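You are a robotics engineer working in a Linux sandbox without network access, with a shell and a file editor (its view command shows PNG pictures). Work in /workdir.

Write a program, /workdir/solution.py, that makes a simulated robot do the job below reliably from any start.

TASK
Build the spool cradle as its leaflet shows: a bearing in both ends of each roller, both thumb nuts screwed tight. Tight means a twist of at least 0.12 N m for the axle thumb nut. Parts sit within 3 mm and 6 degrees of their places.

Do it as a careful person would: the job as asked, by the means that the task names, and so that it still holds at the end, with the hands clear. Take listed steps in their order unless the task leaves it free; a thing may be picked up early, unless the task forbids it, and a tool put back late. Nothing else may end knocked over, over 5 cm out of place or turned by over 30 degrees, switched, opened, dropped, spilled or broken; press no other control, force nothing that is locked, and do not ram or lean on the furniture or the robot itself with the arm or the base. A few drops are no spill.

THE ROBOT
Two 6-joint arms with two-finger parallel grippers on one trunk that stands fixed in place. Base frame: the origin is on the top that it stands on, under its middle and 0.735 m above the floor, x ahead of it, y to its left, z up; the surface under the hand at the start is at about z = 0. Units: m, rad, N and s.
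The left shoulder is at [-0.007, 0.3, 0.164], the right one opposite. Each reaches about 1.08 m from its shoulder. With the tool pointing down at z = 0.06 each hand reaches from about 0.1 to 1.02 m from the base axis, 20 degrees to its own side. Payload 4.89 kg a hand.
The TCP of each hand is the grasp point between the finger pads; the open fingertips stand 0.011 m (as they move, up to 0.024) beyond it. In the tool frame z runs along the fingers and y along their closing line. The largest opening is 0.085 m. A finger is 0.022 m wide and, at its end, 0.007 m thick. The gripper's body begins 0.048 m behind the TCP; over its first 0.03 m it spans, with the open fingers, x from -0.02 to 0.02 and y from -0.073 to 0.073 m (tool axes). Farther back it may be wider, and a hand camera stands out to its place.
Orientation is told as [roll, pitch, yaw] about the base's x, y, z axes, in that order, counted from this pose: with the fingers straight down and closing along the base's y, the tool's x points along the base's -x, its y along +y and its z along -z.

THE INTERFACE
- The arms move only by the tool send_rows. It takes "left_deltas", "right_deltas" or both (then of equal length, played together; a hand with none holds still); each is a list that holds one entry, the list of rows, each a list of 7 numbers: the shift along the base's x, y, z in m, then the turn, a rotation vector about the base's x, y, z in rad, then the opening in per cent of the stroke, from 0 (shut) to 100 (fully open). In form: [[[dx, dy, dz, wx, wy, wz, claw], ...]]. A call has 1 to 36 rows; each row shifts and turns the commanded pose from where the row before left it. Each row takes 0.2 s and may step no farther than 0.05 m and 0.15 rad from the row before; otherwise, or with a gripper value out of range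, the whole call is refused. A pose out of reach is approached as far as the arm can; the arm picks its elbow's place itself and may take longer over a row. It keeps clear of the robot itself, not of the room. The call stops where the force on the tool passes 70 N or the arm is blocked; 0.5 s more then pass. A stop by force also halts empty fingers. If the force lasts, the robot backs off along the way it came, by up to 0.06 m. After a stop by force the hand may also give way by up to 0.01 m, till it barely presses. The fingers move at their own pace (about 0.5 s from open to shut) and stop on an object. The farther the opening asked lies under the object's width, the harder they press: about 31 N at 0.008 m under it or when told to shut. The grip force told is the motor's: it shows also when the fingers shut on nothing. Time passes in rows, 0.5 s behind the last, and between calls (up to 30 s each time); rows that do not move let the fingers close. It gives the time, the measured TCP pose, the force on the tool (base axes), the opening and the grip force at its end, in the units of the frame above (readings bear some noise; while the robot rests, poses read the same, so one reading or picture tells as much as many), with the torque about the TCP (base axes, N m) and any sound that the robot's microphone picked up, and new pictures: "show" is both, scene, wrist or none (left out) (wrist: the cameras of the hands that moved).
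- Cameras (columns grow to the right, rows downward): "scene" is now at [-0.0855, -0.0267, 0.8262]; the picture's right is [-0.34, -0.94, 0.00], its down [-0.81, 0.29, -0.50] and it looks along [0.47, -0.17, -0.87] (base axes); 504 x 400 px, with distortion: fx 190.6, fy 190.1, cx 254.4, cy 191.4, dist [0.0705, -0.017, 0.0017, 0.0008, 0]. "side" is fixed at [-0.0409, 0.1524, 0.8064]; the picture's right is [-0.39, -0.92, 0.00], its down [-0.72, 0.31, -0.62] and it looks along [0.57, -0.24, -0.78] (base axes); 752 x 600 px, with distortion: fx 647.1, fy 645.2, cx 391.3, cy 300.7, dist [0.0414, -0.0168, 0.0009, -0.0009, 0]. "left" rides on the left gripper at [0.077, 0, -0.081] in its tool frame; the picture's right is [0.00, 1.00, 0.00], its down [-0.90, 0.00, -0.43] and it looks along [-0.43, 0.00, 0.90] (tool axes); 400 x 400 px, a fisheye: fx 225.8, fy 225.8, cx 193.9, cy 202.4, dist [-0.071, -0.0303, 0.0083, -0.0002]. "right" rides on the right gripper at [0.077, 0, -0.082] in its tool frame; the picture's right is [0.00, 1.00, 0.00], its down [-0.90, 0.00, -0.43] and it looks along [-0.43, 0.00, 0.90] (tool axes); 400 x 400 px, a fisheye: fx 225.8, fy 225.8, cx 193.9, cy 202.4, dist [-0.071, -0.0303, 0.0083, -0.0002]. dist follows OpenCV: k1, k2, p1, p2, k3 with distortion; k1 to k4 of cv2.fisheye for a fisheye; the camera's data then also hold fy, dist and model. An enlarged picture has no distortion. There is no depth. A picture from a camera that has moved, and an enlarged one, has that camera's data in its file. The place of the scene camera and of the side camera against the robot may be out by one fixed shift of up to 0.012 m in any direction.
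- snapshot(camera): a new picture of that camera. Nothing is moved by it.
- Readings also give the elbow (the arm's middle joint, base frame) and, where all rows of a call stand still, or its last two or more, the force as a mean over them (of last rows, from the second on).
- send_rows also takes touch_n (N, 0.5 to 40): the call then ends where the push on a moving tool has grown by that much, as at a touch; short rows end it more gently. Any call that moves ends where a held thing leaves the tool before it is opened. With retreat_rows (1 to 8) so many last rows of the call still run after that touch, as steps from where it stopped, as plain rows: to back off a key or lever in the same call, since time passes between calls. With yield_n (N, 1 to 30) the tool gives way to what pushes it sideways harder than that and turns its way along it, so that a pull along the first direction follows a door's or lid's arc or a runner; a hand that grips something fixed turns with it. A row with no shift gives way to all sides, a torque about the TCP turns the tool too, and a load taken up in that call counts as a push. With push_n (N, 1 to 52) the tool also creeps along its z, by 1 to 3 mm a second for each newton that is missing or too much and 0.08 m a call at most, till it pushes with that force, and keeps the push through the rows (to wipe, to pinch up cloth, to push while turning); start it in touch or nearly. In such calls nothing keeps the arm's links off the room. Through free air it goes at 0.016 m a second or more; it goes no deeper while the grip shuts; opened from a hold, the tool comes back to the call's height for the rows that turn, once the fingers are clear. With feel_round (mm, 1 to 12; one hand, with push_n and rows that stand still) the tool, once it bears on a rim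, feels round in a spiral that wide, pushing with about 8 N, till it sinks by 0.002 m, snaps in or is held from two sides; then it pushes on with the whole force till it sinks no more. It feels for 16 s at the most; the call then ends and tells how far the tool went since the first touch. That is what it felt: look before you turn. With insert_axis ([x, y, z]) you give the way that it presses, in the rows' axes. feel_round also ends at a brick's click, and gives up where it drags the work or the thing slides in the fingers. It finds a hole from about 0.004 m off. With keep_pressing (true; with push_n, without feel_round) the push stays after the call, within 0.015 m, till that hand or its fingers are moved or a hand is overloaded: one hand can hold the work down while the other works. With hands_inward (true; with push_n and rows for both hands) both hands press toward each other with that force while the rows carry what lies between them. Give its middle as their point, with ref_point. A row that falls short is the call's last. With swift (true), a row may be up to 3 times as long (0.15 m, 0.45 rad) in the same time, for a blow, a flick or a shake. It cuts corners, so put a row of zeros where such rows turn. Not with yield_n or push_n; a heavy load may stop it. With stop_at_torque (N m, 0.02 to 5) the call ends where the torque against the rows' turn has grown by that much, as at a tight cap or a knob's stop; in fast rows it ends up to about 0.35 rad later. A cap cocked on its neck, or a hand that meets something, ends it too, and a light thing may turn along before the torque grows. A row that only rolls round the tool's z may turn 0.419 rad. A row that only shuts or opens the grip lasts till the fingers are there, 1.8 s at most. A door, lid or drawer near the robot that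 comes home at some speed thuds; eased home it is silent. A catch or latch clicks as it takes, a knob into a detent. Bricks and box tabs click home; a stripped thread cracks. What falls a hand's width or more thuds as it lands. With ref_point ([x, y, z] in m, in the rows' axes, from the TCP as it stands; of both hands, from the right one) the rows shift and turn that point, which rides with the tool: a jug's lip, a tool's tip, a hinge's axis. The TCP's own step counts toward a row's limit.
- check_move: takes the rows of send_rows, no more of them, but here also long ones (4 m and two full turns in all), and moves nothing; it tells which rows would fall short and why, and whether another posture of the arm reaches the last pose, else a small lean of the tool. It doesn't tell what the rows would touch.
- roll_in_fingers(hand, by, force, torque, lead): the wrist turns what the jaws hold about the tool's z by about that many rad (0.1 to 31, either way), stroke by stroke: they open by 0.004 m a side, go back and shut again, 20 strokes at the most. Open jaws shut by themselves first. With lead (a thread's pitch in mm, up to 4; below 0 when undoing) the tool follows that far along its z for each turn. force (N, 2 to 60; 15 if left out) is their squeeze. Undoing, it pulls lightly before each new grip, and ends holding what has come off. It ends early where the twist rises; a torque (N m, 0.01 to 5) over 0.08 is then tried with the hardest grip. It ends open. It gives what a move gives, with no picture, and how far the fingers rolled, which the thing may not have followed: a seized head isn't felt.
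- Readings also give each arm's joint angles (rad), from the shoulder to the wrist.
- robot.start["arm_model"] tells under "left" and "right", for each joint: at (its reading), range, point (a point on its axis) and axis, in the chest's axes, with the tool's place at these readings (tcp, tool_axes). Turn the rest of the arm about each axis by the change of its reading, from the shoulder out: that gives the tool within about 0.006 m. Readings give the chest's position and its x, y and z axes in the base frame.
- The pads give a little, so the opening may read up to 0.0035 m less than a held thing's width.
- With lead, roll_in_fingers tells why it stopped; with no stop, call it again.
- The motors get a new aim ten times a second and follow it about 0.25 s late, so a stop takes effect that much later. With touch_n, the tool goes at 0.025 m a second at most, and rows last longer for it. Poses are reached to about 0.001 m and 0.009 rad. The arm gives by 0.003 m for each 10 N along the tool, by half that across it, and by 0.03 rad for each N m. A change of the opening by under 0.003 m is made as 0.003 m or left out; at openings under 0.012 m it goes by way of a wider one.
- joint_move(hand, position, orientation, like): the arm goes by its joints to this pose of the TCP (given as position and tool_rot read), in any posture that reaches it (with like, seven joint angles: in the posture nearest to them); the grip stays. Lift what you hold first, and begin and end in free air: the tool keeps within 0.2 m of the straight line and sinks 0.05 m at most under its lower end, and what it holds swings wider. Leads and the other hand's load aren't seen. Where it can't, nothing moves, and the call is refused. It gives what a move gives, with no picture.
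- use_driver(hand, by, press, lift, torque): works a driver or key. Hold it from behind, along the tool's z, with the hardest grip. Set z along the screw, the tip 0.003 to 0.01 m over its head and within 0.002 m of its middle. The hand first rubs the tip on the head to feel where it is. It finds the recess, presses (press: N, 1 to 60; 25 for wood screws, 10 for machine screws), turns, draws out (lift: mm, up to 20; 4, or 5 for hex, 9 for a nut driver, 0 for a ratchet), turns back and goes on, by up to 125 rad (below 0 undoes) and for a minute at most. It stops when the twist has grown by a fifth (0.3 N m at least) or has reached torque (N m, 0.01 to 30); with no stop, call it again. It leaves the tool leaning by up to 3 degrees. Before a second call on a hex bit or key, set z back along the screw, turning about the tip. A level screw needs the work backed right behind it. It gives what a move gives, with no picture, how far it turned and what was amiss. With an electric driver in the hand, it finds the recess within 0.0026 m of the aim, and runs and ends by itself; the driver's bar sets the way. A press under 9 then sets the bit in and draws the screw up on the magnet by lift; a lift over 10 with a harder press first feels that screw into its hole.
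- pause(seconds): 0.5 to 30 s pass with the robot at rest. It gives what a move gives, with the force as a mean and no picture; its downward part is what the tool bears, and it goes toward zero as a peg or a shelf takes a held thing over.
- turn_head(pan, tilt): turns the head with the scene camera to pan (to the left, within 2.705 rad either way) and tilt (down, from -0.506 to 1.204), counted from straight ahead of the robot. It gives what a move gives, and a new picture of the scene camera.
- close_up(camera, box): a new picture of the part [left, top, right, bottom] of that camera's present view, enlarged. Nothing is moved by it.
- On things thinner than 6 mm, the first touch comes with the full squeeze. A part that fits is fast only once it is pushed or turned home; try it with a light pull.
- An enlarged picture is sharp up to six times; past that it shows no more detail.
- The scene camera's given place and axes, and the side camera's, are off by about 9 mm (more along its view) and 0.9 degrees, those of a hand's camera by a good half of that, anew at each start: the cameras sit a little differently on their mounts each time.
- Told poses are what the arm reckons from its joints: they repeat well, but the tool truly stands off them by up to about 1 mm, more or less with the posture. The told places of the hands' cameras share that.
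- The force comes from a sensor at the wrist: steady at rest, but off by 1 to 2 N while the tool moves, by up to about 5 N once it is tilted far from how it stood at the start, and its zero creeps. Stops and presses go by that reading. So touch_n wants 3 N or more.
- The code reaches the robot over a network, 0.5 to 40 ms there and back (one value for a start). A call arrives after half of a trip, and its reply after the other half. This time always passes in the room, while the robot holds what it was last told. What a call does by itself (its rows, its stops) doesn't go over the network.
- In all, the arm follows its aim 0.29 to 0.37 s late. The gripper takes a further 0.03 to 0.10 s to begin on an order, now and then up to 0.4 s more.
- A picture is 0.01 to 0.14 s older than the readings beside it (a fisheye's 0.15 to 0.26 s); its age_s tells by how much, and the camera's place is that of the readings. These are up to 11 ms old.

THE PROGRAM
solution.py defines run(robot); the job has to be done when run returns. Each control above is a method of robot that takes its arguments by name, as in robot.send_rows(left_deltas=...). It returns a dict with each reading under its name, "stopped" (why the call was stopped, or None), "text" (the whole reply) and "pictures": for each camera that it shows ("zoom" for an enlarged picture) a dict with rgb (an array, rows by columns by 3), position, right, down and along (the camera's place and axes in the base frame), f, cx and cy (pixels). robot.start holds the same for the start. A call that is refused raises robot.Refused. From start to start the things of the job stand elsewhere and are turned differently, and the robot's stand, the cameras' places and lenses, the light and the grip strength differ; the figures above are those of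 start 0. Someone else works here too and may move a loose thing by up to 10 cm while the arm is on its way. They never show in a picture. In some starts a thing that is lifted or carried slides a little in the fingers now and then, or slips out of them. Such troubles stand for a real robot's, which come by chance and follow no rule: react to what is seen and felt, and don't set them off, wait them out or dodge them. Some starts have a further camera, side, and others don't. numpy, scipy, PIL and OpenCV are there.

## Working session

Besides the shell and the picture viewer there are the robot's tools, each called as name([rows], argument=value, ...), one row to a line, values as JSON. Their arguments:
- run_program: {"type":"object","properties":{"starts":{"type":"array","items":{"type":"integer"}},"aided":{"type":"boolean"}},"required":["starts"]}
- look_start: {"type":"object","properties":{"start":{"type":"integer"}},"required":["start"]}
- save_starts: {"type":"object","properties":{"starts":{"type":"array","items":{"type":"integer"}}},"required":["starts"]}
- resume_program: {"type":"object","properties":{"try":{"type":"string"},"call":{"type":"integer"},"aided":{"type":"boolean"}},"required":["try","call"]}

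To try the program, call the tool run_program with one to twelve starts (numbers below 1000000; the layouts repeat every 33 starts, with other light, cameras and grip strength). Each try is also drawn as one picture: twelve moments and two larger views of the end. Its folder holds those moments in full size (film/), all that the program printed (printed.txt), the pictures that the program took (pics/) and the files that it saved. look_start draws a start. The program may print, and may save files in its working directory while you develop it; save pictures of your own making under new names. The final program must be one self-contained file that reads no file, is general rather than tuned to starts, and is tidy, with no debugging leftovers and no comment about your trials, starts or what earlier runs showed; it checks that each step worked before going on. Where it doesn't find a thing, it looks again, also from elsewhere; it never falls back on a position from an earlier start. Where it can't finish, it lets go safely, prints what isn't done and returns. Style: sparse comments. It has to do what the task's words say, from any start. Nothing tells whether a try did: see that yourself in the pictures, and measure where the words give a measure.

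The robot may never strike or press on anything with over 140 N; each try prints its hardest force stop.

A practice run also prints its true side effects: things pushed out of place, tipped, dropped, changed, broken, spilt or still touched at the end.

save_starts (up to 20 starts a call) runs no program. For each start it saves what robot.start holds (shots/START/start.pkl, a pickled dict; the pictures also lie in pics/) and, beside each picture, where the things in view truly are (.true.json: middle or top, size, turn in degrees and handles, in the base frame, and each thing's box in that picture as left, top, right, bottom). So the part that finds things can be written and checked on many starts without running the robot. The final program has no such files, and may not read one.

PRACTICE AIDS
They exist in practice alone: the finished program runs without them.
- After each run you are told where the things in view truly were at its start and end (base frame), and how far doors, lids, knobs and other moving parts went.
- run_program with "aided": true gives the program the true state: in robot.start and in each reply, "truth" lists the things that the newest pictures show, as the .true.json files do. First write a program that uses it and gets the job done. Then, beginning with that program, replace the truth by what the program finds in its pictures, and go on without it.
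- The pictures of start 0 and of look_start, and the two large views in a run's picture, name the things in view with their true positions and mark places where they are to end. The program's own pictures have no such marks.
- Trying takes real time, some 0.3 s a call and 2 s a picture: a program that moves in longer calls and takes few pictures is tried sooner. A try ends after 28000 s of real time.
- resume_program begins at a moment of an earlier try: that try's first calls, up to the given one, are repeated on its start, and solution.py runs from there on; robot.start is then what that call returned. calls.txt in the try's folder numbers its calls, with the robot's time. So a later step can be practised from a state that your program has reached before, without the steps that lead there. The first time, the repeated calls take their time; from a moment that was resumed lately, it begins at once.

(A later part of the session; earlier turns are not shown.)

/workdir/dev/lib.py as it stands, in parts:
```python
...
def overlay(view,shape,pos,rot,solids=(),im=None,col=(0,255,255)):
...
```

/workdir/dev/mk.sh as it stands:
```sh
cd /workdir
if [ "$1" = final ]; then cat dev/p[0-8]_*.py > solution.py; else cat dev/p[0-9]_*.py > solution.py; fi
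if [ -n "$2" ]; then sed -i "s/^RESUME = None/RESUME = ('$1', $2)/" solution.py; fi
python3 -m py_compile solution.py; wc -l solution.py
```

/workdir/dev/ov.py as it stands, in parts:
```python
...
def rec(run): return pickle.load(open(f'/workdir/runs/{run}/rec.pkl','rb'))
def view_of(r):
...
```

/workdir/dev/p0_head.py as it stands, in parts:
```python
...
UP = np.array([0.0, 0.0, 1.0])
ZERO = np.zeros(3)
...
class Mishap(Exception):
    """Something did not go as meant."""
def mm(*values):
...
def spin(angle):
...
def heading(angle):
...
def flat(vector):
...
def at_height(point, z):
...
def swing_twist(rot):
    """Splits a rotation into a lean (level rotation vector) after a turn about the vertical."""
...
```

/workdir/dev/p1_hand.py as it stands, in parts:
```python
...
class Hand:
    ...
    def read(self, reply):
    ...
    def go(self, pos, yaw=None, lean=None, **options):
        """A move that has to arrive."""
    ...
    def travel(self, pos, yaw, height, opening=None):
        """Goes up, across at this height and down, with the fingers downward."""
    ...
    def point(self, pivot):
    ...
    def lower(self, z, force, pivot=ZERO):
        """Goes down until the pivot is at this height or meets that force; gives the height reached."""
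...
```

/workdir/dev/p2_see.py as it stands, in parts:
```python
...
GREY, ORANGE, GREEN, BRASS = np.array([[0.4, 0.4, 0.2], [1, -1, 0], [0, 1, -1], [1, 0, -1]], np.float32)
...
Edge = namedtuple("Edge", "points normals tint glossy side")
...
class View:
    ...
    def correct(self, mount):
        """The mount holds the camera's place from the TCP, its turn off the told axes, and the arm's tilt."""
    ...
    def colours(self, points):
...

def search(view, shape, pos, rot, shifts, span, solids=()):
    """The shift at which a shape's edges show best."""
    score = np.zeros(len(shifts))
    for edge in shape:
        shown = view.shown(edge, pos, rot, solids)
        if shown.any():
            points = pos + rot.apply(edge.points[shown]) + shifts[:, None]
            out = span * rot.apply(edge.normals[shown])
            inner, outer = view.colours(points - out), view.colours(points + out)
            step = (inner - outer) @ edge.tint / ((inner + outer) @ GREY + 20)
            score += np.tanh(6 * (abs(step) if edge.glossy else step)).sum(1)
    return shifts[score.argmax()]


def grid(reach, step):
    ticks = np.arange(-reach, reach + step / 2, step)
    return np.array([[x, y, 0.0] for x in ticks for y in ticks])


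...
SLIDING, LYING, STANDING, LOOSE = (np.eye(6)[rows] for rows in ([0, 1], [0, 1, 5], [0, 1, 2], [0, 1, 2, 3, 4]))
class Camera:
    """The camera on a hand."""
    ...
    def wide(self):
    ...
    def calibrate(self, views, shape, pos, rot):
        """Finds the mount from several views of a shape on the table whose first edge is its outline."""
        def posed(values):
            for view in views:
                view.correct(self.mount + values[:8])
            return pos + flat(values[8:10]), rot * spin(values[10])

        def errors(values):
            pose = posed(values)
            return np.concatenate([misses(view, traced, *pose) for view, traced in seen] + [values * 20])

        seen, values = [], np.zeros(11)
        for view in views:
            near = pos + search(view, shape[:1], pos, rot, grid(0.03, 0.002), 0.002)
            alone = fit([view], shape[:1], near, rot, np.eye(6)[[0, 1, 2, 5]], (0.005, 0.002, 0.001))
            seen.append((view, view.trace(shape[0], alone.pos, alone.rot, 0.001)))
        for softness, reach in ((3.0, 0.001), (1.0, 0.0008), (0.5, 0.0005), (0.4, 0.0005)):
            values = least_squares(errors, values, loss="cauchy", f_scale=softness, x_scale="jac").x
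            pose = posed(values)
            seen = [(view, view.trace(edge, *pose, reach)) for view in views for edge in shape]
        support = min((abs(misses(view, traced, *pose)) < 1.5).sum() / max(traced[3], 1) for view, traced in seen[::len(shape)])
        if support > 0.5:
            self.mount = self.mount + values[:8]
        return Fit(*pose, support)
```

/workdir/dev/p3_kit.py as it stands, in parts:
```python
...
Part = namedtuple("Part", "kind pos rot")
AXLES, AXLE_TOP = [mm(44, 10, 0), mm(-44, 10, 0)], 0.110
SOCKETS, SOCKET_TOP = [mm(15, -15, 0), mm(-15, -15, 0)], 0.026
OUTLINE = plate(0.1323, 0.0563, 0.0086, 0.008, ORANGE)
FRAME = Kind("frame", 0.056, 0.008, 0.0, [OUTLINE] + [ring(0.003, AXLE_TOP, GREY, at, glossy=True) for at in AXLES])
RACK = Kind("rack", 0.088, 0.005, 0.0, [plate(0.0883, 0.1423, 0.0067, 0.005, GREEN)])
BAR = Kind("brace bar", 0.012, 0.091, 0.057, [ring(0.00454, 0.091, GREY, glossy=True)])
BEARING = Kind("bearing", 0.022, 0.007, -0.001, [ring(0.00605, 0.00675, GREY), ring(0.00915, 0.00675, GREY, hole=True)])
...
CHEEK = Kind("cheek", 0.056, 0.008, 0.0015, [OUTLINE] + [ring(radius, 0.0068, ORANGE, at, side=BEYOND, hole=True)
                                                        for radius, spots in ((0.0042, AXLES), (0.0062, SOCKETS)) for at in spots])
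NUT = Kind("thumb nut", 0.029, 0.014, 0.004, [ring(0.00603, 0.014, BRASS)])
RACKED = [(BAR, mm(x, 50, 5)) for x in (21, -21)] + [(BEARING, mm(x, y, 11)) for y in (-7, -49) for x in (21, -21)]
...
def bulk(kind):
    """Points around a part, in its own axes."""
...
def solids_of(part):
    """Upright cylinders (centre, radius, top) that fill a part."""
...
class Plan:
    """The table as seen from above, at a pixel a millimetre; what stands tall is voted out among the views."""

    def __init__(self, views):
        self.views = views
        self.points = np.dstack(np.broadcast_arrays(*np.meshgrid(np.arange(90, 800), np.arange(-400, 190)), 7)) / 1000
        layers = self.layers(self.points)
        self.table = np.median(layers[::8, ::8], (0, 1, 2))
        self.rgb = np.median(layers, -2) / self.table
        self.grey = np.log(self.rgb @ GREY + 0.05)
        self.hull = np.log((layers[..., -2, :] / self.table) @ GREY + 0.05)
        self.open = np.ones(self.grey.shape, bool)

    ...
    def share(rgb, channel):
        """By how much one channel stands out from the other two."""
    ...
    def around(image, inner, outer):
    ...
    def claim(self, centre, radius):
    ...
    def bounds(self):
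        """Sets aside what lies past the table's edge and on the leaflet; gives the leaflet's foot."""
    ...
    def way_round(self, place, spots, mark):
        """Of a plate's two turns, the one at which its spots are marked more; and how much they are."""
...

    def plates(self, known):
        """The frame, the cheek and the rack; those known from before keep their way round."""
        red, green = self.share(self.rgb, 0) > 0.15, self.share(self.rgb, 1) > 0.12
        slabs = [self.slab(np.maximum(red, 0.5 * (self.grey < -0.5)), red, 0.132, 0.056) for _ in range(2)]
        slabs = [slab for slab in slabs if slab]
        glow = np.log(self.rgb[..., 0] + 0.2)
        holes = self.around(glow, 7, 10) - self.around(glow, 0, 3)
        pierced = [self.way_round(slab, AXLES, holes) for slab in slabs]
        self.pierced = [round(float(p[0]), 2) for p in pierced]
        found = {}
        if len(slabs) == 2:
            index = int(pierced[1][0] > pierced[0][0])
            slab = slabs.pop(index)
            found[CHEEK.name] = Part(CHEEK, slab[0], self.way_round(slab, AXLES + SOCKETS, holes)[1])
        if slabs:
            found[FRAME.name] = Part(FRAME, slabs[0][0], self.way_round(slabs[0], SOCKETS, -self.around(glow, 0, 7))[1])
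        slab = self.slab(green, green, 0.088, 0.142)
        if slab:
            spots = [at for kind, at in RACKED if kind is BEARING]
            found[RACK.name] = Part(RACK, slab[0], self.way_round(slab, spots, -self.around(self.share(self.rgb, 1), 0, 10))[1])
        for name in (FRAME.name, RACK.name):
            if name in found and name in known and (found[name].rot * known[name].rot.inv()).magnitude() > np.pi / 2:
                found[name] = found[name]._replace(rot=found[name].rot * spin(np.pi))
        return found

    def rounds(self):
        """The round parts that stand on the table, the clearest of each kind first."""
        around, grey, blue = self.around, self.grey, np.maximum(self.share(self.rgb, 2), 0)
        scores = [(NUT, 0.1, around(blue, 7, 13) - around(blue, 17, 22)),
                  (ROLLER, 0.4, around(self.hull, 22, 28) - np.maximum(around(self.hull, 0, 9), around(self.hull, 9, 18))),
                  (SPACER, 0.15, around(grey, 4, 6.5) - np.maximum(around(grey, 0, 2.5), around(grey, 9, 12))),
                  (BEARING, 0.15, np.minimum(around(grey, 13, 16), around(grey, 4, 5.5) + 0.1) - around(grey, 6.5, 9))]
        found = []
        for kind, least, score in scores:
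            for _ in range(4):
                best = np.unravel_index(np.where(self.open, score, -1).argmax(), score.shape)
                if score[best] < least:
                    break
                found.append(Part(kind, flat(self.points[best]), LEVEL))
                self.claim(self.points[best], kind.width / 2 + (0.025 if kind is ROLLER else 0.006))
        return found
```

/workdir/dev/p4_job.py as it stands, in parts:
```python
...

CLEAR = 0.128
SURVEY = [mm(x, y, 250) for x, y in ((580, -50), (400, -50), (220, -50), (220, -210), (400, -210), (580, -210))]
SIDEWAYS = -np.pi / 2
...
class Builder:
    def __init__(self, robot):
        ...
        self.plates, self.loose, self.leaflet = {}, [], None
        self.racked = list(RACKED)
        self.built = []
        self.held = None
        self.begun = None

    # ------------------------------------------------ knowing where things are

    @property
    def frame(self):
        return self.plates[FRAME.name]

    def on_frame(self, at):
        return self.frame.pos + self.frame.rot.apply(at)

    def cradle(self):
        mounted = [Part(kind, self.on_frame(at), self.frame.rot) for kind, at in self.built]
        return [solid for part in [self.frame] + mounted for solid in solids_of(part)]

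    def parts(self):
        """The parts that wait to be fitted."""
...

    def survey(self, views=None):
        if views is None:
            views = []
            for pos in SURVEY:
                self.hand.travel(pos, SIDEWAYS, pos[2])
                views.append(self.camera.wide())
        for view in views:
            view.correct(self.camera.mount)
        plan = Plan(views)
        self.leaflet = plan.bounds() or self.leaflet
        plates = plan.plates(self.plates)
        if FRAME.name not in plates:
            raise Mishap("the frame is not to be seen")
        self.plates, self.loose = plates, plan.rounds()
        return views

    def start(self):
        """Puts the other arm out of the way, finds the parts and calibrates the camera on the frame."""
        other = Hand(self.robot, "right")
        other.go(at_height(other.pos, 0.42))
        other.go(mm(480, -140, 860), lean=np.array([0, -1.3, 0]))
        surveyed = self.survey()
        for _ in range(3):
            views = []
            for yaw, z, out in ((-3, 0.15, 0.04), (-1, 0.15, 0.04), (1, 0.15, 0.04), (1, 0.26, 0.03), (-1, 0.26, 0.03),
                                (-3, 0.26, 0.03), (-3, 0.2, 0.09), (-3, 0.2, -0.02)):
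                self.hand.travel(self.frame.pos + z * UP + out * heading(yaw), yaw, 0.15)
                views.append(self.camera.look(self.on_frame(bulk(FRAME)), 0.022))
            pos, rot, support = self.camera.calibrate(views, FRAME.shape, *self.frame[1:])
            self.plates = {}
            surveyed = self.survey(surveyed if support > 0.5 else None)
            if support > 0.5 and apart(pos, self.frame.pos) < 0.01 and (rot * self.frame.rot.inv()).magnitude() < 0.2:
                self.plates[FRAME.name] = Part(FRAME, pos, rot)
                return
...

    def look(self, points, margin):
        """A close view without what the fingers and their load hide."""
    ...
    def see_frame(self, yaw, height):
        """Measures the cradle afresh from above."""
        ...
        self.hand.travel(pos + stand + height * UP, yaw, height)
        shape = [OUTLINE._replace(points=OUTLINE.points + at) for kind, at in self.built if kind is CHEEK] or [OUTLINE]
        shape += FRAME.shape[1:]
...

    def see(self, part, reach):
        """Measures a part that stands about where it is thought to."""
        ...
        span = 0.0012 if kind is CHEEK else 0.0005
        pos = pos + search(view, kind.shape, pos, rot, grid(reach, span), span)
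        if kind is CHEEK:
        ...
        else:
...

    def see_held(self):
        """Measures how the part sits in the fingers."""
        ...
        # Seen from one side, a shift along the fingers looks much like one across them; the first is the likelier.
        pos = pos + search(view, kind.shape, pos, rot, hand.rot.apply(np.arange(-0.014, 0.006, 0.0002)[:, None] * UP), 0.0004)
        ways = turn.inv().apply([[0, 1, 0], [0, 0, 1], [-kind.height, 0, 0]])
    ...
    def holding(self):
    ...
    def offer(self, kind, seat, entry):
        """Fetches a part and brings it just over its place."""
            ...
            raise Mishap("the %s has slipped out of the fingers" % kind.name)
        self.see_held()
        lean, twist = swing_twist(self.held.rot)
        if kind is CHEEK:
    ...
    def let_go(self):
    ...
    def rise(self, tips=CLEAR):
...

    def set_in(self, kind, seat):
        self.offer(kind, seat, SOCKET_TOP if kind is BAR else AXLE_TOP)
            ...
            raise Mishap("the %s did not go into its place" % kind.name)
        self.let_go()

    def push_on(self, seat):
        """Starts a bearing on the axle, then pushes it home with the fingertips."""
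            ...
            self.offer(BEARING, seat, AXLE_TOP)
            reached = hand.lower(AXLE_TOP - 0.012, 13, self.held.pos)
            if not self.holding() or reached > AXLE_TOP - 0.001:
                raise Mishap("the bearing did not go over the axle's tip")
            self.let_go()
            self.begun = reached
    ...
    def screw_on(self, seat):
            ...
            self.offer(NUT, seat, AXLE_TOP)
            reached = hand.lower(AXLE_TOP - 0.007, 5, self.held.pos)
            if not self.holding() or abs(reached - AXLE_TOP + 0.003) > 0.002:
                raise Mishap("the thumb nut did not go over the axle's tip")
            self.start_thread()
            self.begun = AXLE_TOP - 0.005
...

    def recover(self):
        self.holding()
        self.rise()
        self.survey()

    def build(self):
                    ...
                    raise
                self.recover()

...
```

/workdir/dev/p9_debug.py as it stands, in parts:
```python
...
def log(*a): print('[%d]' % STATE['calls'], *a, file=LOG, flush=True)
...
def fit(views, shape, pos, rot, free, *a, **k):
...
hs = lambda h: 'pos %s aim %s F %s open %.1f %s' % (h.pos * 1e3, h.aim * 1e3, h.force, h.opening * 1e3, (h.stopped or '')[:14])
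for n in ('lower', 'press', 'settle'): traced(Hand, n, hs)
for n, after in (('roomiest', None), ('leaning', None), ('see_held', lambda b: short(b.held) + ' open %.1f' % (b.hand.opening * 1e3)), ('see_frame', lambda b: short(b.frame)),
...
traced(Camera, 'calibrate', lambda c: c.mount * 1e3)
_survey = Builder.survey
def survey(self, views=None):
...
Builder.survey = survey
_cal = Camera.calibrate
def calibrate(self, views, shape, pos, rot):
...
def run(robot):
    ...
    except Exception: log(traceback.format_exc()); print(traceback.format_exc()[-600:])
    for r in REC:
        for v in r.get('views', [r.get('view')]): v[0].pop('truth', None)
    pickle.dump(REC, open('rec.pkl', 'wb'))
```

```bash
cd /workdir; grep -n '>>\|!!\|TRUTH' runs/025_start2/log.txt | cut -c1-200; tail -22 runs/025_start2/log.txt | cut -c1-260
```

```text
4:[31] >> mount brace bar [ 15. -15.   8.]
20:[51] >> mount brace bar [-15. -15.   8.]
34:[69] >> mount bearing [44. 10. 11.]
64:[104] >> mount bearing [-44.  10.  11.]
93:[141] >> mount roller [44. 10. 11.]
107:[160] >> mount roller [-44.  10.  11.]
121:[179] >> mount bearing [44. 10. 76.]
142:[208] >> mount bearing [-44.  10.  76.]
161:[232] >> mount spacer [44. 10. 83.]
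166:[237] !! the spacer is not between the fingers pos [ 306.5 -182.1   26.2] aim [ 306.  -182.    25.7] F [-0.7  0.   1. ] open 25.5 
167:[237] >> recover
169:[251]    TRUTH frame[ 452. -115.   55.]/0 bearing[ 407. -113.   80.]/0 bearing[494. -98.  80.]/1 bearing[ 407. -113.   15.]/0 bearing[494. -98.  15.]/0 roller[ 407. -113.   47.]/0 spacer[529.  42.
170:[251] >> mount spacer [44. 10. 83.]
184:[269] >> mount spacer [-44.  10.  83.]
198:[286] >> mount cheek [ 0.  0. 91.]
205:[294] !! the hand did not get through (stopped in row 4 (left hand): the held thing left the tool; the commanded pose is now the measured one) pos [421.    9.3 148.8] aim [421.    9.3 148.8] F [-0
206:[294] >> recover
208:[308]    TRUTH frame[ 452. -115.   55.]/0 bearing[ 407. -113.   80.]/0 bearing[494. -98.  80.]/0 bearing[ 407. -113.   15.]/0 bearing[494. -98.  15.]/0 roller[ 407. -113.   47.]/0 spacer[494. -98.
209:[308] >> mount cheek [ 0.  0. 91.]
222:[325] >> mount thumb nut [44. 10. 99.]
230:[336] !! the frame is not where it was pos [ 445.6 -169.9  155.6] aim [ 445.7 -169.6  155.5] F [-0.7 -0.7  0.6] open 29.3 
231:[336] >> recover
232:[350] !! the frame is not to be seen pos [ 580.1 -209.8  250.1] aim [ 580. -210.  250.] F [-0.6 -1.   0.4] open 28.4 
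[310]      fit 60 see moved [0.5 0.1 0. ] [ 0.   0.  -0.5] support 1.00 
[312]    lower 0.0205 5 -> 0.0207 pos [422.4  10.3  20.7] aim [422.5  10.1  20.5] F [-0.6 -0.8  0.2] open 68.4 
[313]      fit 61 see moved [ 0.3 -0.6  0. ] [ 0.  0. -0.] support 1.00 
[314]    settle [422.3  10.3  20.5] -> None pos [422.4  10.3  20.8] aim [422.3  10.3  20.5] F [-0.4 -0.6  0.2] open 68.4 
[318]      fit 62 see_frame moved [ 0.3 -0.   0. ] [0.  0.  0.2] support 0.75 
[318]    see_frame 0.1571 0.1489 -> None (frame [ 452.3 -115.     0. ] lean[0. 0.] yaw9.2)
[320]      fit 63 see_held moved [ 0.1 -0.1 -0.1] [ 0.  -0.3  0. ] support 0.94 ('hand [ -0.1  -0.2 -21.2] z 127.6', [([0.452, -0.115, 0.132], 0)])
[320]      fit 64 see_held moved [ 0.1  0.  -0.1] [ 0.2  0.  -0. ] support 0.95 ('hand [  0.1  -0.2 -21.3] z 127.5', [([0.452, -0.115, 0.132], 0)])
[320]    see_held -> None (cheek [  0.   -0.2 -21.3] lean[0. 0.] yaw-0.0) open 56.1
[321]    settle [ 452.3 -115.   115. ] 0.1610 [-0. -0. -0.] [  0.   -0.2 -21.3] -> None pos [ 452.2 -115.2  136.2] aim [ 452.3 -114.8  136.3] F [-0.4 -0.3  0.3] open 56.1 
[322]    lower 0.0870 8 [  0.   -0.2 -21.3] -> 0.0904 pos [ 452.6 -114.7  111.7] aim [ 452.3 -114.8  108.4] F [-1.5 -0.3  7.5] open 56.1 
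[325] >> mount thumb nut [44. 10. 99.]
[325]    roomiest [318.  -25.   27.3] .. 0.0410 [58] -> [-1.5390, 0.0249] 
[328]      fit 65 see moved [-0.1  0.2  0. ] [0. 0. 0.] support 1.00 
[330]    lower 0.0273 5 -> 0.0280 pos [318.7 -25.9  28. ] aim [318.4 -25.8  27.5] F [-0.5 -0.4  0.6] open 41.6 
[331]      fit 66 see moved [0.1 0.3 0. ] [0. 0. 0.] support 1.00 
[332]    settle [318.5 -25.5  27.3] -> None pos [318.7 -25.9  28. ] aim [318.5 -25.5  27.3] F [-0.3 -0.6  0.8] open 41.6 
[333]    roomiest [494.2 -98.1 129.5] .. 0.0370 [53] -> [-1.6924, 0.0081] 
[336]      fit 67 see_frame moved [ 0.2 -1.2  0. ] [0. 0. 0.] support 0.48 
[336] !! the frame is not where it was pos [ 445.6 -169.9  155.6] aim [ 445.7 -169.6  155.5] F [-0.7 -0.7  0.6] open 29.3 
[336] >> recover
[350] !! the frame is not to be seen pos [ 580.1 -209.8  250.1] aim [ 580. -210.  250.] F [-0.6 -1.   0.4] open 28.4 
```

```bash
cd /workdir; sed -n 161,168p runs/025_start2/log.txt | cut -c1-200; sed -n 198,206p runs/025_start2/log.txt | cut -c1-330; grep TRUTH runs/025_start2/log.txt | tail -1 | cut -c200-700; python3 dev/ov.py 025_start2 400 67 46 45 47; cp /tmp/t.png /tmp/a.png; python3 dev/ov.py 025_start0 400 11 12 9 5; python3 -c "
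import cv2,numpy as np
cv2.imwrite('/tmp/t.png',np.vstack([cv2.imread('/tmp/a.png'),cv2.imread('/tmp/t.png')]))"
```

```text
[232] >> mount spacer [44. 10. 83.]
[232]    roomiest [ 305.  -182.    25.2] .. 0.0260 [61] -> [-1.4717, 0.0380] 
[234]      fit 44 see moved [ 0. -0.  0.] [0. 0. 0.] support 1.00 
[236]    lower 0.0252 5 -> 0.0262 pos [ 306.5 -182.1   26.2] aim [ 306.  -182.    25.7] F [-0.7  0.   1. ] open 25.5 
[237]      fit 45 see moved [0. 0. 0.] [0. 0. 0.] support 0.00 
[237] !! the spacer is not between the fingers pos [ 306.5 -182.1   26.2] aim [ 306.  -182.    25.7] F [-0.7  0.   1. ] open 25.5 
[237] >> recover
[251]    survey None -> [6] (cheek [422.   8.   0.] lean[-0. -0.] yaw-72.0) (frame [ 450. -116.    0.] lean[0. 0.] yaw9.0) (rack [ 596. -106.    0.] lean[0. 0.] yaw162.0)thumb nut[318. -25.] thumb nut
[286] >> mount cheek [ 0.  0. 91.]
[286]    roomiest [422.    8.   20.5] [-1.2566, 1.8850] 0.0680 [45] -> [-1.2566, 0.0265] 
[288]      fit 57 see moved [-0.  -0.4  0. ] [ 0.   0.  -1.3] support 1.00 
[290]    lower 0.0205 5 -> 0.0208 pos [421.7   8.7  20.8] aim [422.    8.8  21. ] F [ 0.2 -0.2  0.9] open 68.4 
[291]      fit 58 see moved [ 0.4 -0.4  0. ] [ 0.  0. -0.] support 1.00 
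[292]    settle [421.9   9.2  20.5] -> None pos [421.8   9.2  20.7] aim [421.9   9.2  20.5] F [-0.2 -0.5  1.1] open 68.4 
[294]      @ send_rows {} ['heard: thud', 'stopped in row 4 (left hand): the held thing left the tool; the commanded pose is now the measured one'] [0.421, 0.0093, 0.1488] [-0.8, -0.5, 0.5] [0.07, -0.11, 0.01] 0.0444
[294] !! the hand did not get through (stopped in row 4 (left hand): the held thing left the tool; the commanded pose is now the measured one) pos [421.    9.3 148.8] aim [421.    9.3 148.8] F [-0.8 -0.5  0.5] open 44.4 stopped in row
[294] >> recover
7.]/0 bar[ 470. -128.   54.]/0 roller[495. -98.  47.]/0 spacer[ 408. -112.   87.]/0 bar[ 440. -132.   54.]/0 cheek[422.  10.   4.]/0 nut[318. -25.   7.]/0 nut[339.  25.   7.]/0 rack[ 598. -106.   11.]/0 leaflet[ 522. -384.  133.]/0Traceback (most recent call last):
  File "/workdir/dev/ov.py", line 16, in <module>
    im=r['view'][0]['rgb'][...,::-1].copy() if raw else draw(r)
                                                        ~~~~^^^
  File "/workdir/dev/ov.py", line 10, in draw
    v=view_of(r); im=overlay(v,[Edge(*e) for e in r['shape']],r['after'][0],r['after'][1],r['solids'])
  File "/workdir/dev/ov.py", line 6, in view_of
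    v=View(*r['view'])
            ~^^^^^^^^
KeyError: 'view'
Traceback (most recent call last):
  File "<string>", line 3, in <module>
    cv2.imwrite('/tmp/t.png',np.vstack([cv2.imread('/tmp/a.png'),cv2.imread('/tmp/t.png')]))
                             ~~~~~~~~~^^^^^^^^^^^^^^^^^^^^^^^^^^^^^^^^^^^^^^^^^^^^^^^^^^^^^
ValueError: all the input array dimensions except for the concatenation axis must match exactly, but along dimension 1, the array at index 0 has size 900 and the array at index 1 has size 1600
```

View /tmp/t.png

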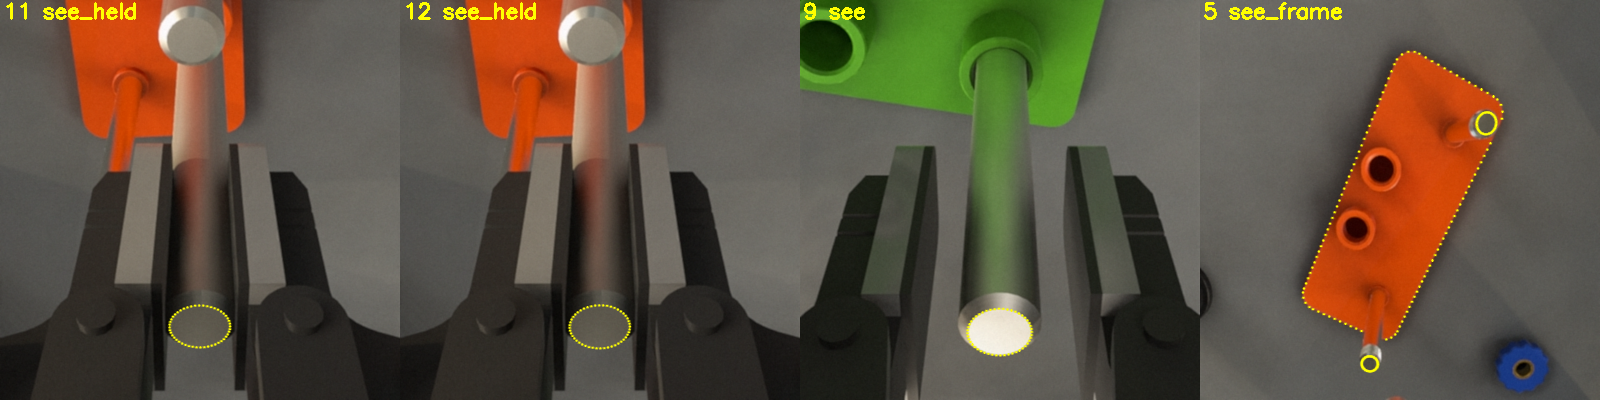

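```bash
cd /workdir; python3 dev/ov.py 025_start2 400 67 44 45 49
```

```text
(no output)
```

View /tmp/t.png

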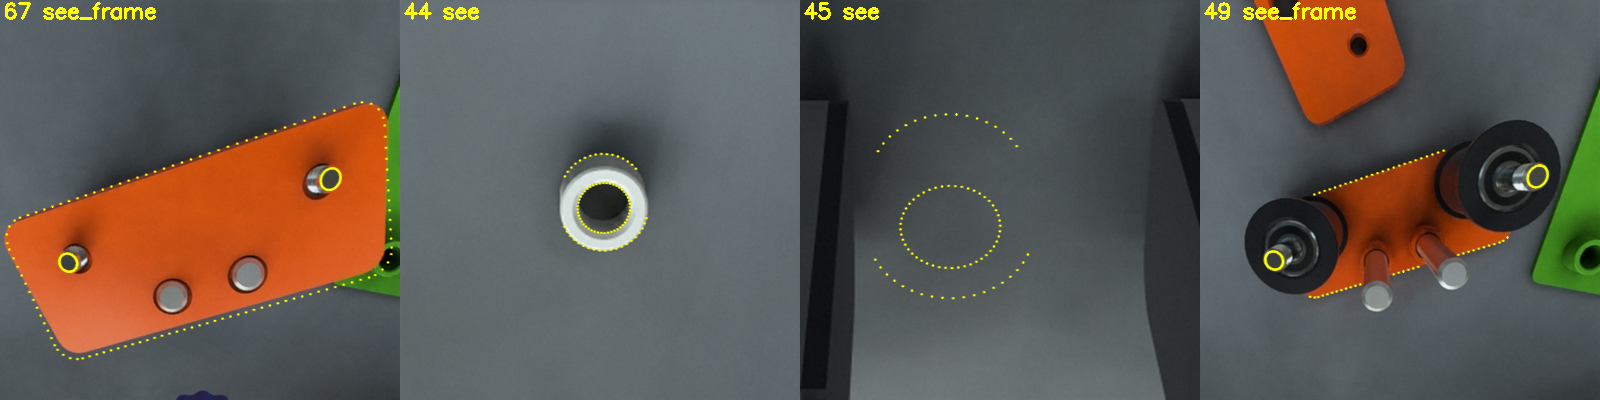

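```bash
cd /workdir; cat > /tmp/a.py <<'E'
import sys; sys.path.insert(0,'/workdir/dev')
from ov import *
R=rec('025_start2')
for i in (67,57,58,60,61,62,63,49):
    r=R[i]; v=view_of(r); shape=[Edge(*e) for e in r['shape']]
    for name,sh in (('outline',shape[:1]),('rest',shape[1:])):
        f=fit([v],sh,r['after'][0],r['after'][1],np.eye(6)[[0,1,2,5]],(0.003,0.002,0.001,0.0005),r['solids'])
        print(i,r['who'],name,(f.pos-r['after'][0])*1e3,round(f.support,2),'eye',(v.eye-f.pos)*1e3)
T=[r for r in R if r['who']=='survey'][-1]['truth']
print({t['name']:t['size'] for t in T.values()})
E
python3 /tmp/a.py
```

```text
67 see_frame outline [ 0.63 -0.16 -6.39] 0.0 eye [ -5.59  21.03 246.1 ]
67 see_frame rest [-0.01  0.04 -0.31] 0.97 eye [ -4.95  20.83 240.02]
57 see outline [ 0.1  -0.22 -0.53] 1.0 eye [-30.28  68.71 231.55]
57 see rest [ 0.03 -0.13 -0.39] 1.0 eye [-30.21  68.61 231.41]
58 see outline [ 0.14 -0.35 -0.36] 1.0 eye [-28.51  69.66 105.6 ]
58 see rest [ 0.03 -0.11 -0.19] 1.0 eye [-28.39  69.42 105.43]
60 see outline [ 0.1  -0.22 -0.52] 1.0 eye [-30.65  69.16 231.95]
60 see rest [ 0.03 -0.11 -0.36] 1.0 eye [-30.58  69.05 231.79]
61 see outline [ 0.13 -0.33 -0.31] 1.0 eye [-29.36  69.57 105.48]
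61 see rest [ 0.03 -0.13 -0.24] 1.0 eye [-29.26  69.38 105.41]
62 see_frame outline [0.04 0.39 0.51] 1.0 eye [-31.79  58.36 232.79]
62 see_frame rest [-0.02  0.07  0.17] 0.72 eye [-31.73  58.68 233.13]
63 see_held outline [ 0.12  0.02 -0.04] 0.93 eye [-73.04 -17.84 105.76]
63 see_held rest [ 0.19 -0.01 -0.23] 0.98 eye [-73.12 -17.81 105.95]
49 see_frame outline [-0.16 -0.03 -0.32] 0.96 eye [ -8.    20.45 237.91]
49 see_frame rest [-0.23 -0.2   1.37] 0.56 eye [ -7.92  20.62 236.22]
{'cradle frame': [0.132, 0.056, 0.11], 'sealed roller bearing': [0.022, 0.022, 0.007], 'flanged roller': [0.038, 0.038, 0.072], 'axle spacer': [0.014, 0.012, 0.008], 'brace bar': [0.012, 0.012, 0.091], 'cradle cheek': [0.132, 0.056, 0.008], 'axle thumb nut': [0.029, 0.029, 0.014], 'bearing rack': [0.088, 0.142, 0.021], 'spool cradle leaflet': [0.42, 0.193, 0.265], 'bed probe': [0.012, 0.044, 0.012], 'green grease pot': [0.03, 0.03, 0.06], 'yellow glue stick': [0.025, 0.025, 0.088]}
```

```bash
cd /workdir; cat > /tmp/a.py <<'E'
import sys; sys.path.insert(0,'/workdir/dev')
from ov import *
R=rec('025_start2')
r=R[67]; v=view_of(r); shape=[Edge(*e) for e in r['shape']]
print(shape[0].points[:2], r['after'][0])
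f=fit([v],shape[:1],r['after'][0],r['after'][1],np.eye(6)[[0,1,2,5]],(0.003,0.002,0.001,0.0005))
print((f.pos-r['after'][0])*1e3,f.support)
f2=fit([v],shape[:1],r['after'][0],r['after'][1],np.eye(6),(0.003,0.002,0.001,0.0005))
print((f2.pos-r['after'][0])*1e3,f2.support, np.degrees(swing_twist(f2.rot)[0]))
im=overlay(v,shape[:1],f.pos,f.rot)
cv2.imwrite('/tmp/t.png',cv2.resize(im,None,fx=900/im.shape[1],fy=900/im.shape[1]))
E
python3 /tmp/a.py
```

```text
[[ 0.07 -0.02  0.1 ]
 [ 0.07 -0.02  0.1 ]] [ 0.45 -0.12  0.  ]
[ 1.15 -0.18 -7.28] 0.6610169491525424
[-2.65 16.21 -0.02] 1.0 [ 9.67  1.59 -0.  ]
```

View /tmp/t.png

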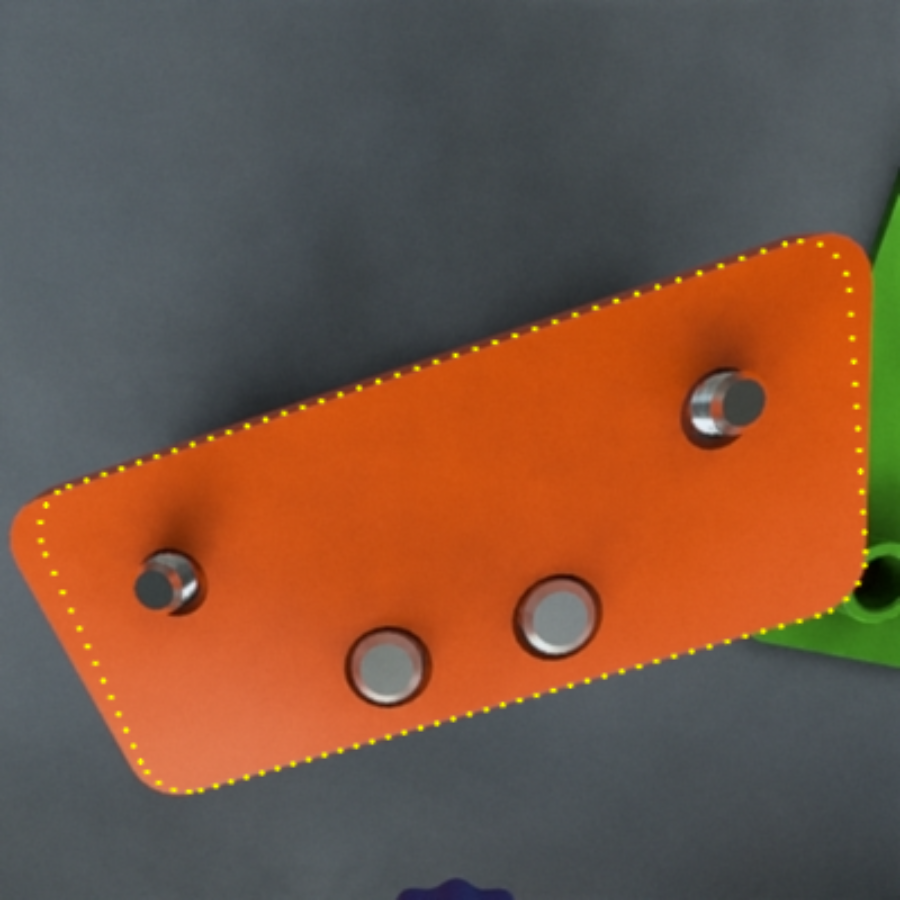

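```bash
cd /workdir; python3 - <<'E'
import re
def sub(f,a,b,n=1):
    s=open(f).read(); assert s.count(a)>=1,(f,a); open(f,'w').write(s.replace(a,b) if n==0 else s.replace(a,b,n))
f='dev/p2_see.py'
s=open(f).read()
a=s.index('def search('); b=s.index('def grid(')
s=s[:a]+'''def search(view, shape, pos, rot, shifts, span, solids=(), turns=(0,)):
    """Of these shifts and turns about the vertical, the pose at which a shape's edges show best."""
    score = np.zeros((len(turns), len(shifts)))
    for edge in shape:
        shown = view.shown(edge, pos, rot, solids)
        for row, turn in zip(score, turns if shown.any() else ()):
            turned = spin(turn) * rot
            points = pos + turned.apply(edge.points[shown]) + shifts[:, None]
            out = span * turned.apply(edge.normals[shown])
            inner, outer = view.colours(points - out), view.colours(points + out)
            step = (inner - outer) @ edge.tint / ((inner + outer) @ GREY + 20)
            row += np.tanh(6 * (abs(step) if edge.glossy else step)).sum(1)
    turn, shift = np.unravel_index(score.argmax(), score.shape)
    return pos + shifts[shift], spin(turns[turn]) * rot


'''+s[b:]
s=s.replace("near = pos + search(view, shape[:1], pos, rot, grid(0.03, 0.002), 0.002)","near, _ = search(view, shape[:1], pos, rot, grid(0.03, 0.002), 0.002)")
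open(f,'w').write(s)

f='dev/p3_kit.py'
sub(f,"""    def __init__(self, views):
        self.views = views
        self.points = np.dstack(np.broadcast_arrays(*np.meshgrid(np.arange(90, 800), np.arange(-400, 190)), 7)) / 1000""",
"""    def __init__(self, views, z=0.007):
        self.views = views
        self.points = np.dstack(np.broadcast_arrays(*np.meshgrid(np.arange(90, 800) / 1000, np.arange(-400, 190) / 1000), z))""")
s=open(f).read()
a=s.index('    def plates(self, known):'); b=s.index('    def rounds(self):')
s=s[:a]+'''    def plates(self, count):
        """The frame and, where two plates are looked for, the cheek."""
        red = self.share(self.rgb, 0) > 0.15
        slabs = [self.slab(np.maximum(red, 0.5 * (self.grey < -0.5)), red, 0.132, 0.056) for _ in range(count)]
        slabs = [slab for slab in slabs if slab]
        glow = np.log(self.rgb[..., 0] + 0.2)
        holes = self.around(glow, 7, 10) - self.around(glow, 0, 3)
        found = []
        if len(slabs) == 2:
            slab = slabs.pop(int(np.argmax([self.way_round(slab, AXLES, holes)[0] for slab in slabs])))
            found.append(Part(CHEEK, slab[0], self.way_round(slab, AXLES + SOCKETS, holes)[1]))
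        return found + [Part(FRAME, slab[0], self.way_round(slab, SOCKETS, -self.around(glow, 0, 7))[1]) for slab in slabs]

    def rack(self):
        green = self.share(self.rgb, 1)
        slab = self.slab(green > 0.12, green > 0.12, 0.088, 0.142)
        spots = [at for kind, at in RACKED if kind is BEARING]
        return [Part(RACK, slab[0], self.way_round(slab, spots, -self.around(green, 0, 10))[1])] if slab else []

'''+s[b:]
open(f,'w').write(s)

f='dev/p4_job.py'
s=open(f).read()
a=s.index('    def survey(self'); b=s.index('    def start(self')
s=s[:a]+'''    def scan(self, shift=ZERO):
        views = []
        for pos in SURVEY:
            self.hand.travel(pos + shift, SIDEWAYS, pos[2])
            views.append(self.camera.wide())
        return views

    def survey(self, views):
        for view in views:
            view.correct(self.camera.mount)
        plan = Plan(views)
        self.leaflet = plan.bounds() or self.leaflet
        if self.capped:
            found = Plan(views, CHEEK_TOP).plates(1)
            for part in found:
                for centre, radius, _ in solids_of(part):
                    plan.claim(centre, radius + 0.002)
        else:
            found = plan.plates(1 if self.held and self.held.kind is CHEEK else 2)
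        plates = {}
        for kind, pos, rot in found + plan.rack():
            known = self.plates.get(kind.name)
            if known and kind is not CHEEK and (rot * known.rot.inv()).magnitude() > np.pi / 2:
                rot = rot * spin(np.pi)
            plates[kind.name] = Part(kind, pos, rot)
        if FRAME.name not in plates:
            raise Mishap("the frame is not to be seen")
        self.plates, self.loose = plates, plan.rounds()
        return views

'''+s[b:]
s=s.replace("surveyed = self.survey()","surveyed = self.survey(self.scan())").replace("self.survey(surveyed if support > 0.5 else None)","self.survey(surveyed if support > 0.5 else self.scan())")
s=s.replace('''    def on_frame(self, at):''','''    @property
    def capped(self):
        return any(kind is CHEEK for kind, _ in self.built)

    def on_frame(self, at):''')
a=s.index("        shape = [OUTLINE._replace"); b=s.index('    def see(self, part, reach):')
s=s[:a]+'''        view = self.look(self.on_frame(bulk(FRAME)), 0.022)
        shape = [OUTLINE._replace(points=OUTLINE.points + (CHEEK_TOP - CHEEK.height) * UP)] if self.capped else FRAME.shape
        pos, rot = search(view, shape[:1], pos, rot, grid(0.02, 0.002), 0.002, self.cradle(), np.arange(-0.4, 0.41, 0.04))
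        if self.capped:
            # Until a nut clamps it, the cheek rocks on the spacers.
            _, y, z = hinge = mm(0, 10, 95)
            pos, rot, support = fit([view], shape, pos, rot, np.vstack([LYING, [0, z, -y, 1, 0, 0]]), (0.004, 0.003, 0.0015, 0.0007, 0.0005))
            level = spin(swing_twist(rot)[1])
            pos, rot = flat(pos + rot.apply(hinge) - level.apply(hinge)), level
            tips = fit([view], FRAME.shape[1 + (self.built[-1][0] is NUT):], pos, rot, SLIDING)
            pos = tips.pos if tips.support > 0.6 else pos
        else:
            pos, rot, support = fit([view], shape, pos, rot, LYING, (0.003, 0.0015, 0.0007, 0.0005), self.cradle(Part(FRAME, pos, rot)))
        if support < 0.5:
            raise Mishap("the frame is not where it was")
        self.plates[FRAME.name] = Part(FRAME, pos, rot)

'''+s[b:]
s=s.replace('''    def cradle(self):
        mounted = [Part(kind, self.on_frame(at), self.frame.rot) for kind, at in self.built]
        return [solid for part in [self.frame] + mounted for solid in solids_of(part)]
''','''    def cradle(self, frame=None):
        frame = frame or self.frame
        mounted = [Part(kind, frame.pos + frame.rot.apply(at), frame.rot) for kind, at in self.built]
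        return [solid for part in [frame] + mounted for solid in solids_of(part)]
''')
s=s.replace("pos = pos + search(view, kind.shape, pos, rot, grid(reach, span), span)","pos, _ = search(view, kind.shape, pos, rot, grid(reach, span), span)")
s=s.replace("pos = pos + search(view, kind.shape, pos, rot, hand.rot","pos, _ = search(view, kind.shape, pos, rot, hand.rot")
s=s.replace("""        self.see_held()
""","""        if kind is not BAR:
            self.see_held()
""")
a=s.index("    def set_in(self"); b=s.index("        self.let_go()\n\n    def push_on")
s=s[:a]+'''    def feed(self, end, force, past):
        """Lowers the held part towards a height, trying round about while it sticks before another; gives the height reached."""
        hand, (kind, at, _) = self.hand, self.held
        over = hand.point(at)
        for offset in [None, *0.0016 * heading(np.array([0, 3, 1, 4, 2, 5]) * np.pi / 3)]:
            if offset is not None:
                hand.go(at_height(hand.aim + hand.aim_rot.apply(at), over[2]), pivot=at)
                hand.go(over + offset, pivot=at, rest=2)
            reached = hand.lower(end, force, at)
            if not self.holding():
                raise Mishap("the %s has slipped out of the fingers" % kind.name)
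            if reached < past:
                return reached
        raise Mishap("the %s does not go in" % kind.name)

    def set_in(self, kind, seat):
        entry = SOCKET_TOP if kind is BAR else AXLE_TOP
        self.offer(kind, seat, entry)
        reached = self.feed(seat[2] - 0.004, 8, entry - 0.007)
        if not -0.003 < reached - seat[2] < (0.009 if kind is BAR else 0.003):
            raise Mishap("the %s did not go into its place" % kind.name)
'''+s[b:]
s=s.replace('''            reached = hand.lower(AXLE_TOP - 0.012, 13, self.held.pos)
            if not self.holding() or reached > AXLE_TOP - 0.001:
                raise Mishap("the bearing did not go over the axle's tip")
''','''            reached = self.feed(AXLE_TOP - 0.012, 13, AXLE_TOP - 0.001)
''')
s=s.replace('''            reached = hand.lower(AXLE_TOP - 0.007, 5, self.held.pos)
            if not self.holding() or abs(reached - AXLE_TOP + 0.003) > 0.002:
                raise Mishap("the thumb nut did not go over the axle's tip")
''','''            self.feed(AXLE_TOP - 0.007, 5, AXLE_TOP - 0.0012)
''')
s=s.replace('''    def recover(self):
        self.holding()
        self.rise()
        self.survey()
''','''    def recover(self, failures):
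        self.holding()
        self.rise()
        self.survey(self.scan(0.04 * min(failures - 1, 1) * heading(2.0 * failures)))
''').replace("self.recover()","self.recover(failures)")
s=s.replace("CLEAR = 0.128\n","CLEAR, CHEEK_TOP = 0.128, 0.099\n")
open(f,'w').write(s)

f='dev/p9_debug.py'
s=open(f).read()
a=s.index('_survey = Builder.survey'); b=s.index('_cal = Camera.calibrate')
s=s[:a]+'''def truths(): return ' '.join('%s%s/%d' % (t['name'].split()[-1], (np.array(t['centre']) * 1e3).astype(int), t['tilt']) for t in STATE['truth'].values() if 0.1 < t['centre'][0] < 0.8)
_scan = Builder.scan
def scan(self, *a):
    STATE['truth'] = {}
    r = _scan(self, *a)
    if self.built or STATE['calls'] > 20: log('   TRUTH', truths())
    REC.append(dict(who='survey', views=[(v.picture, v.tcp, v.told, v.bearing, self.camera.mount) for v in r], truth=dict(STATE['truth']), built=len(self.built), held=self.held and self.held.kind.name, call=STATE['calls']))
    log('   scan', len(REC) - 1)
    return r
Builder.scan = scan
'''+s[b:]
s=s.replace("""    for r in REC:
""","""    STATE['truth'] = {}; STATE['robot'].snapshot(camera='scene'); log('END', truths())
    for r in REC:
""")
s=s.replace("for n in ('lower', 'press', 'settle')","for n in ('lower', 'press', 'settle')")
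open(f,'w').write(s)
E
sh dev/mk.sh; cat > dev/rep.sh <<'E'
# mishaps of runs with this prefix
for d in /workdir/runs/$1*; do echo "== $(basename $d): mounts $(grep -c '>> mount' $d/log.txt) lowers $(grep -c ' lower ' $d/log.txt)"; grep '!!\|Traceback\|Error\|heard' $d/log.txt | cut -c1-${2:-150}; done
E
```

```text
1175 solution.py
```

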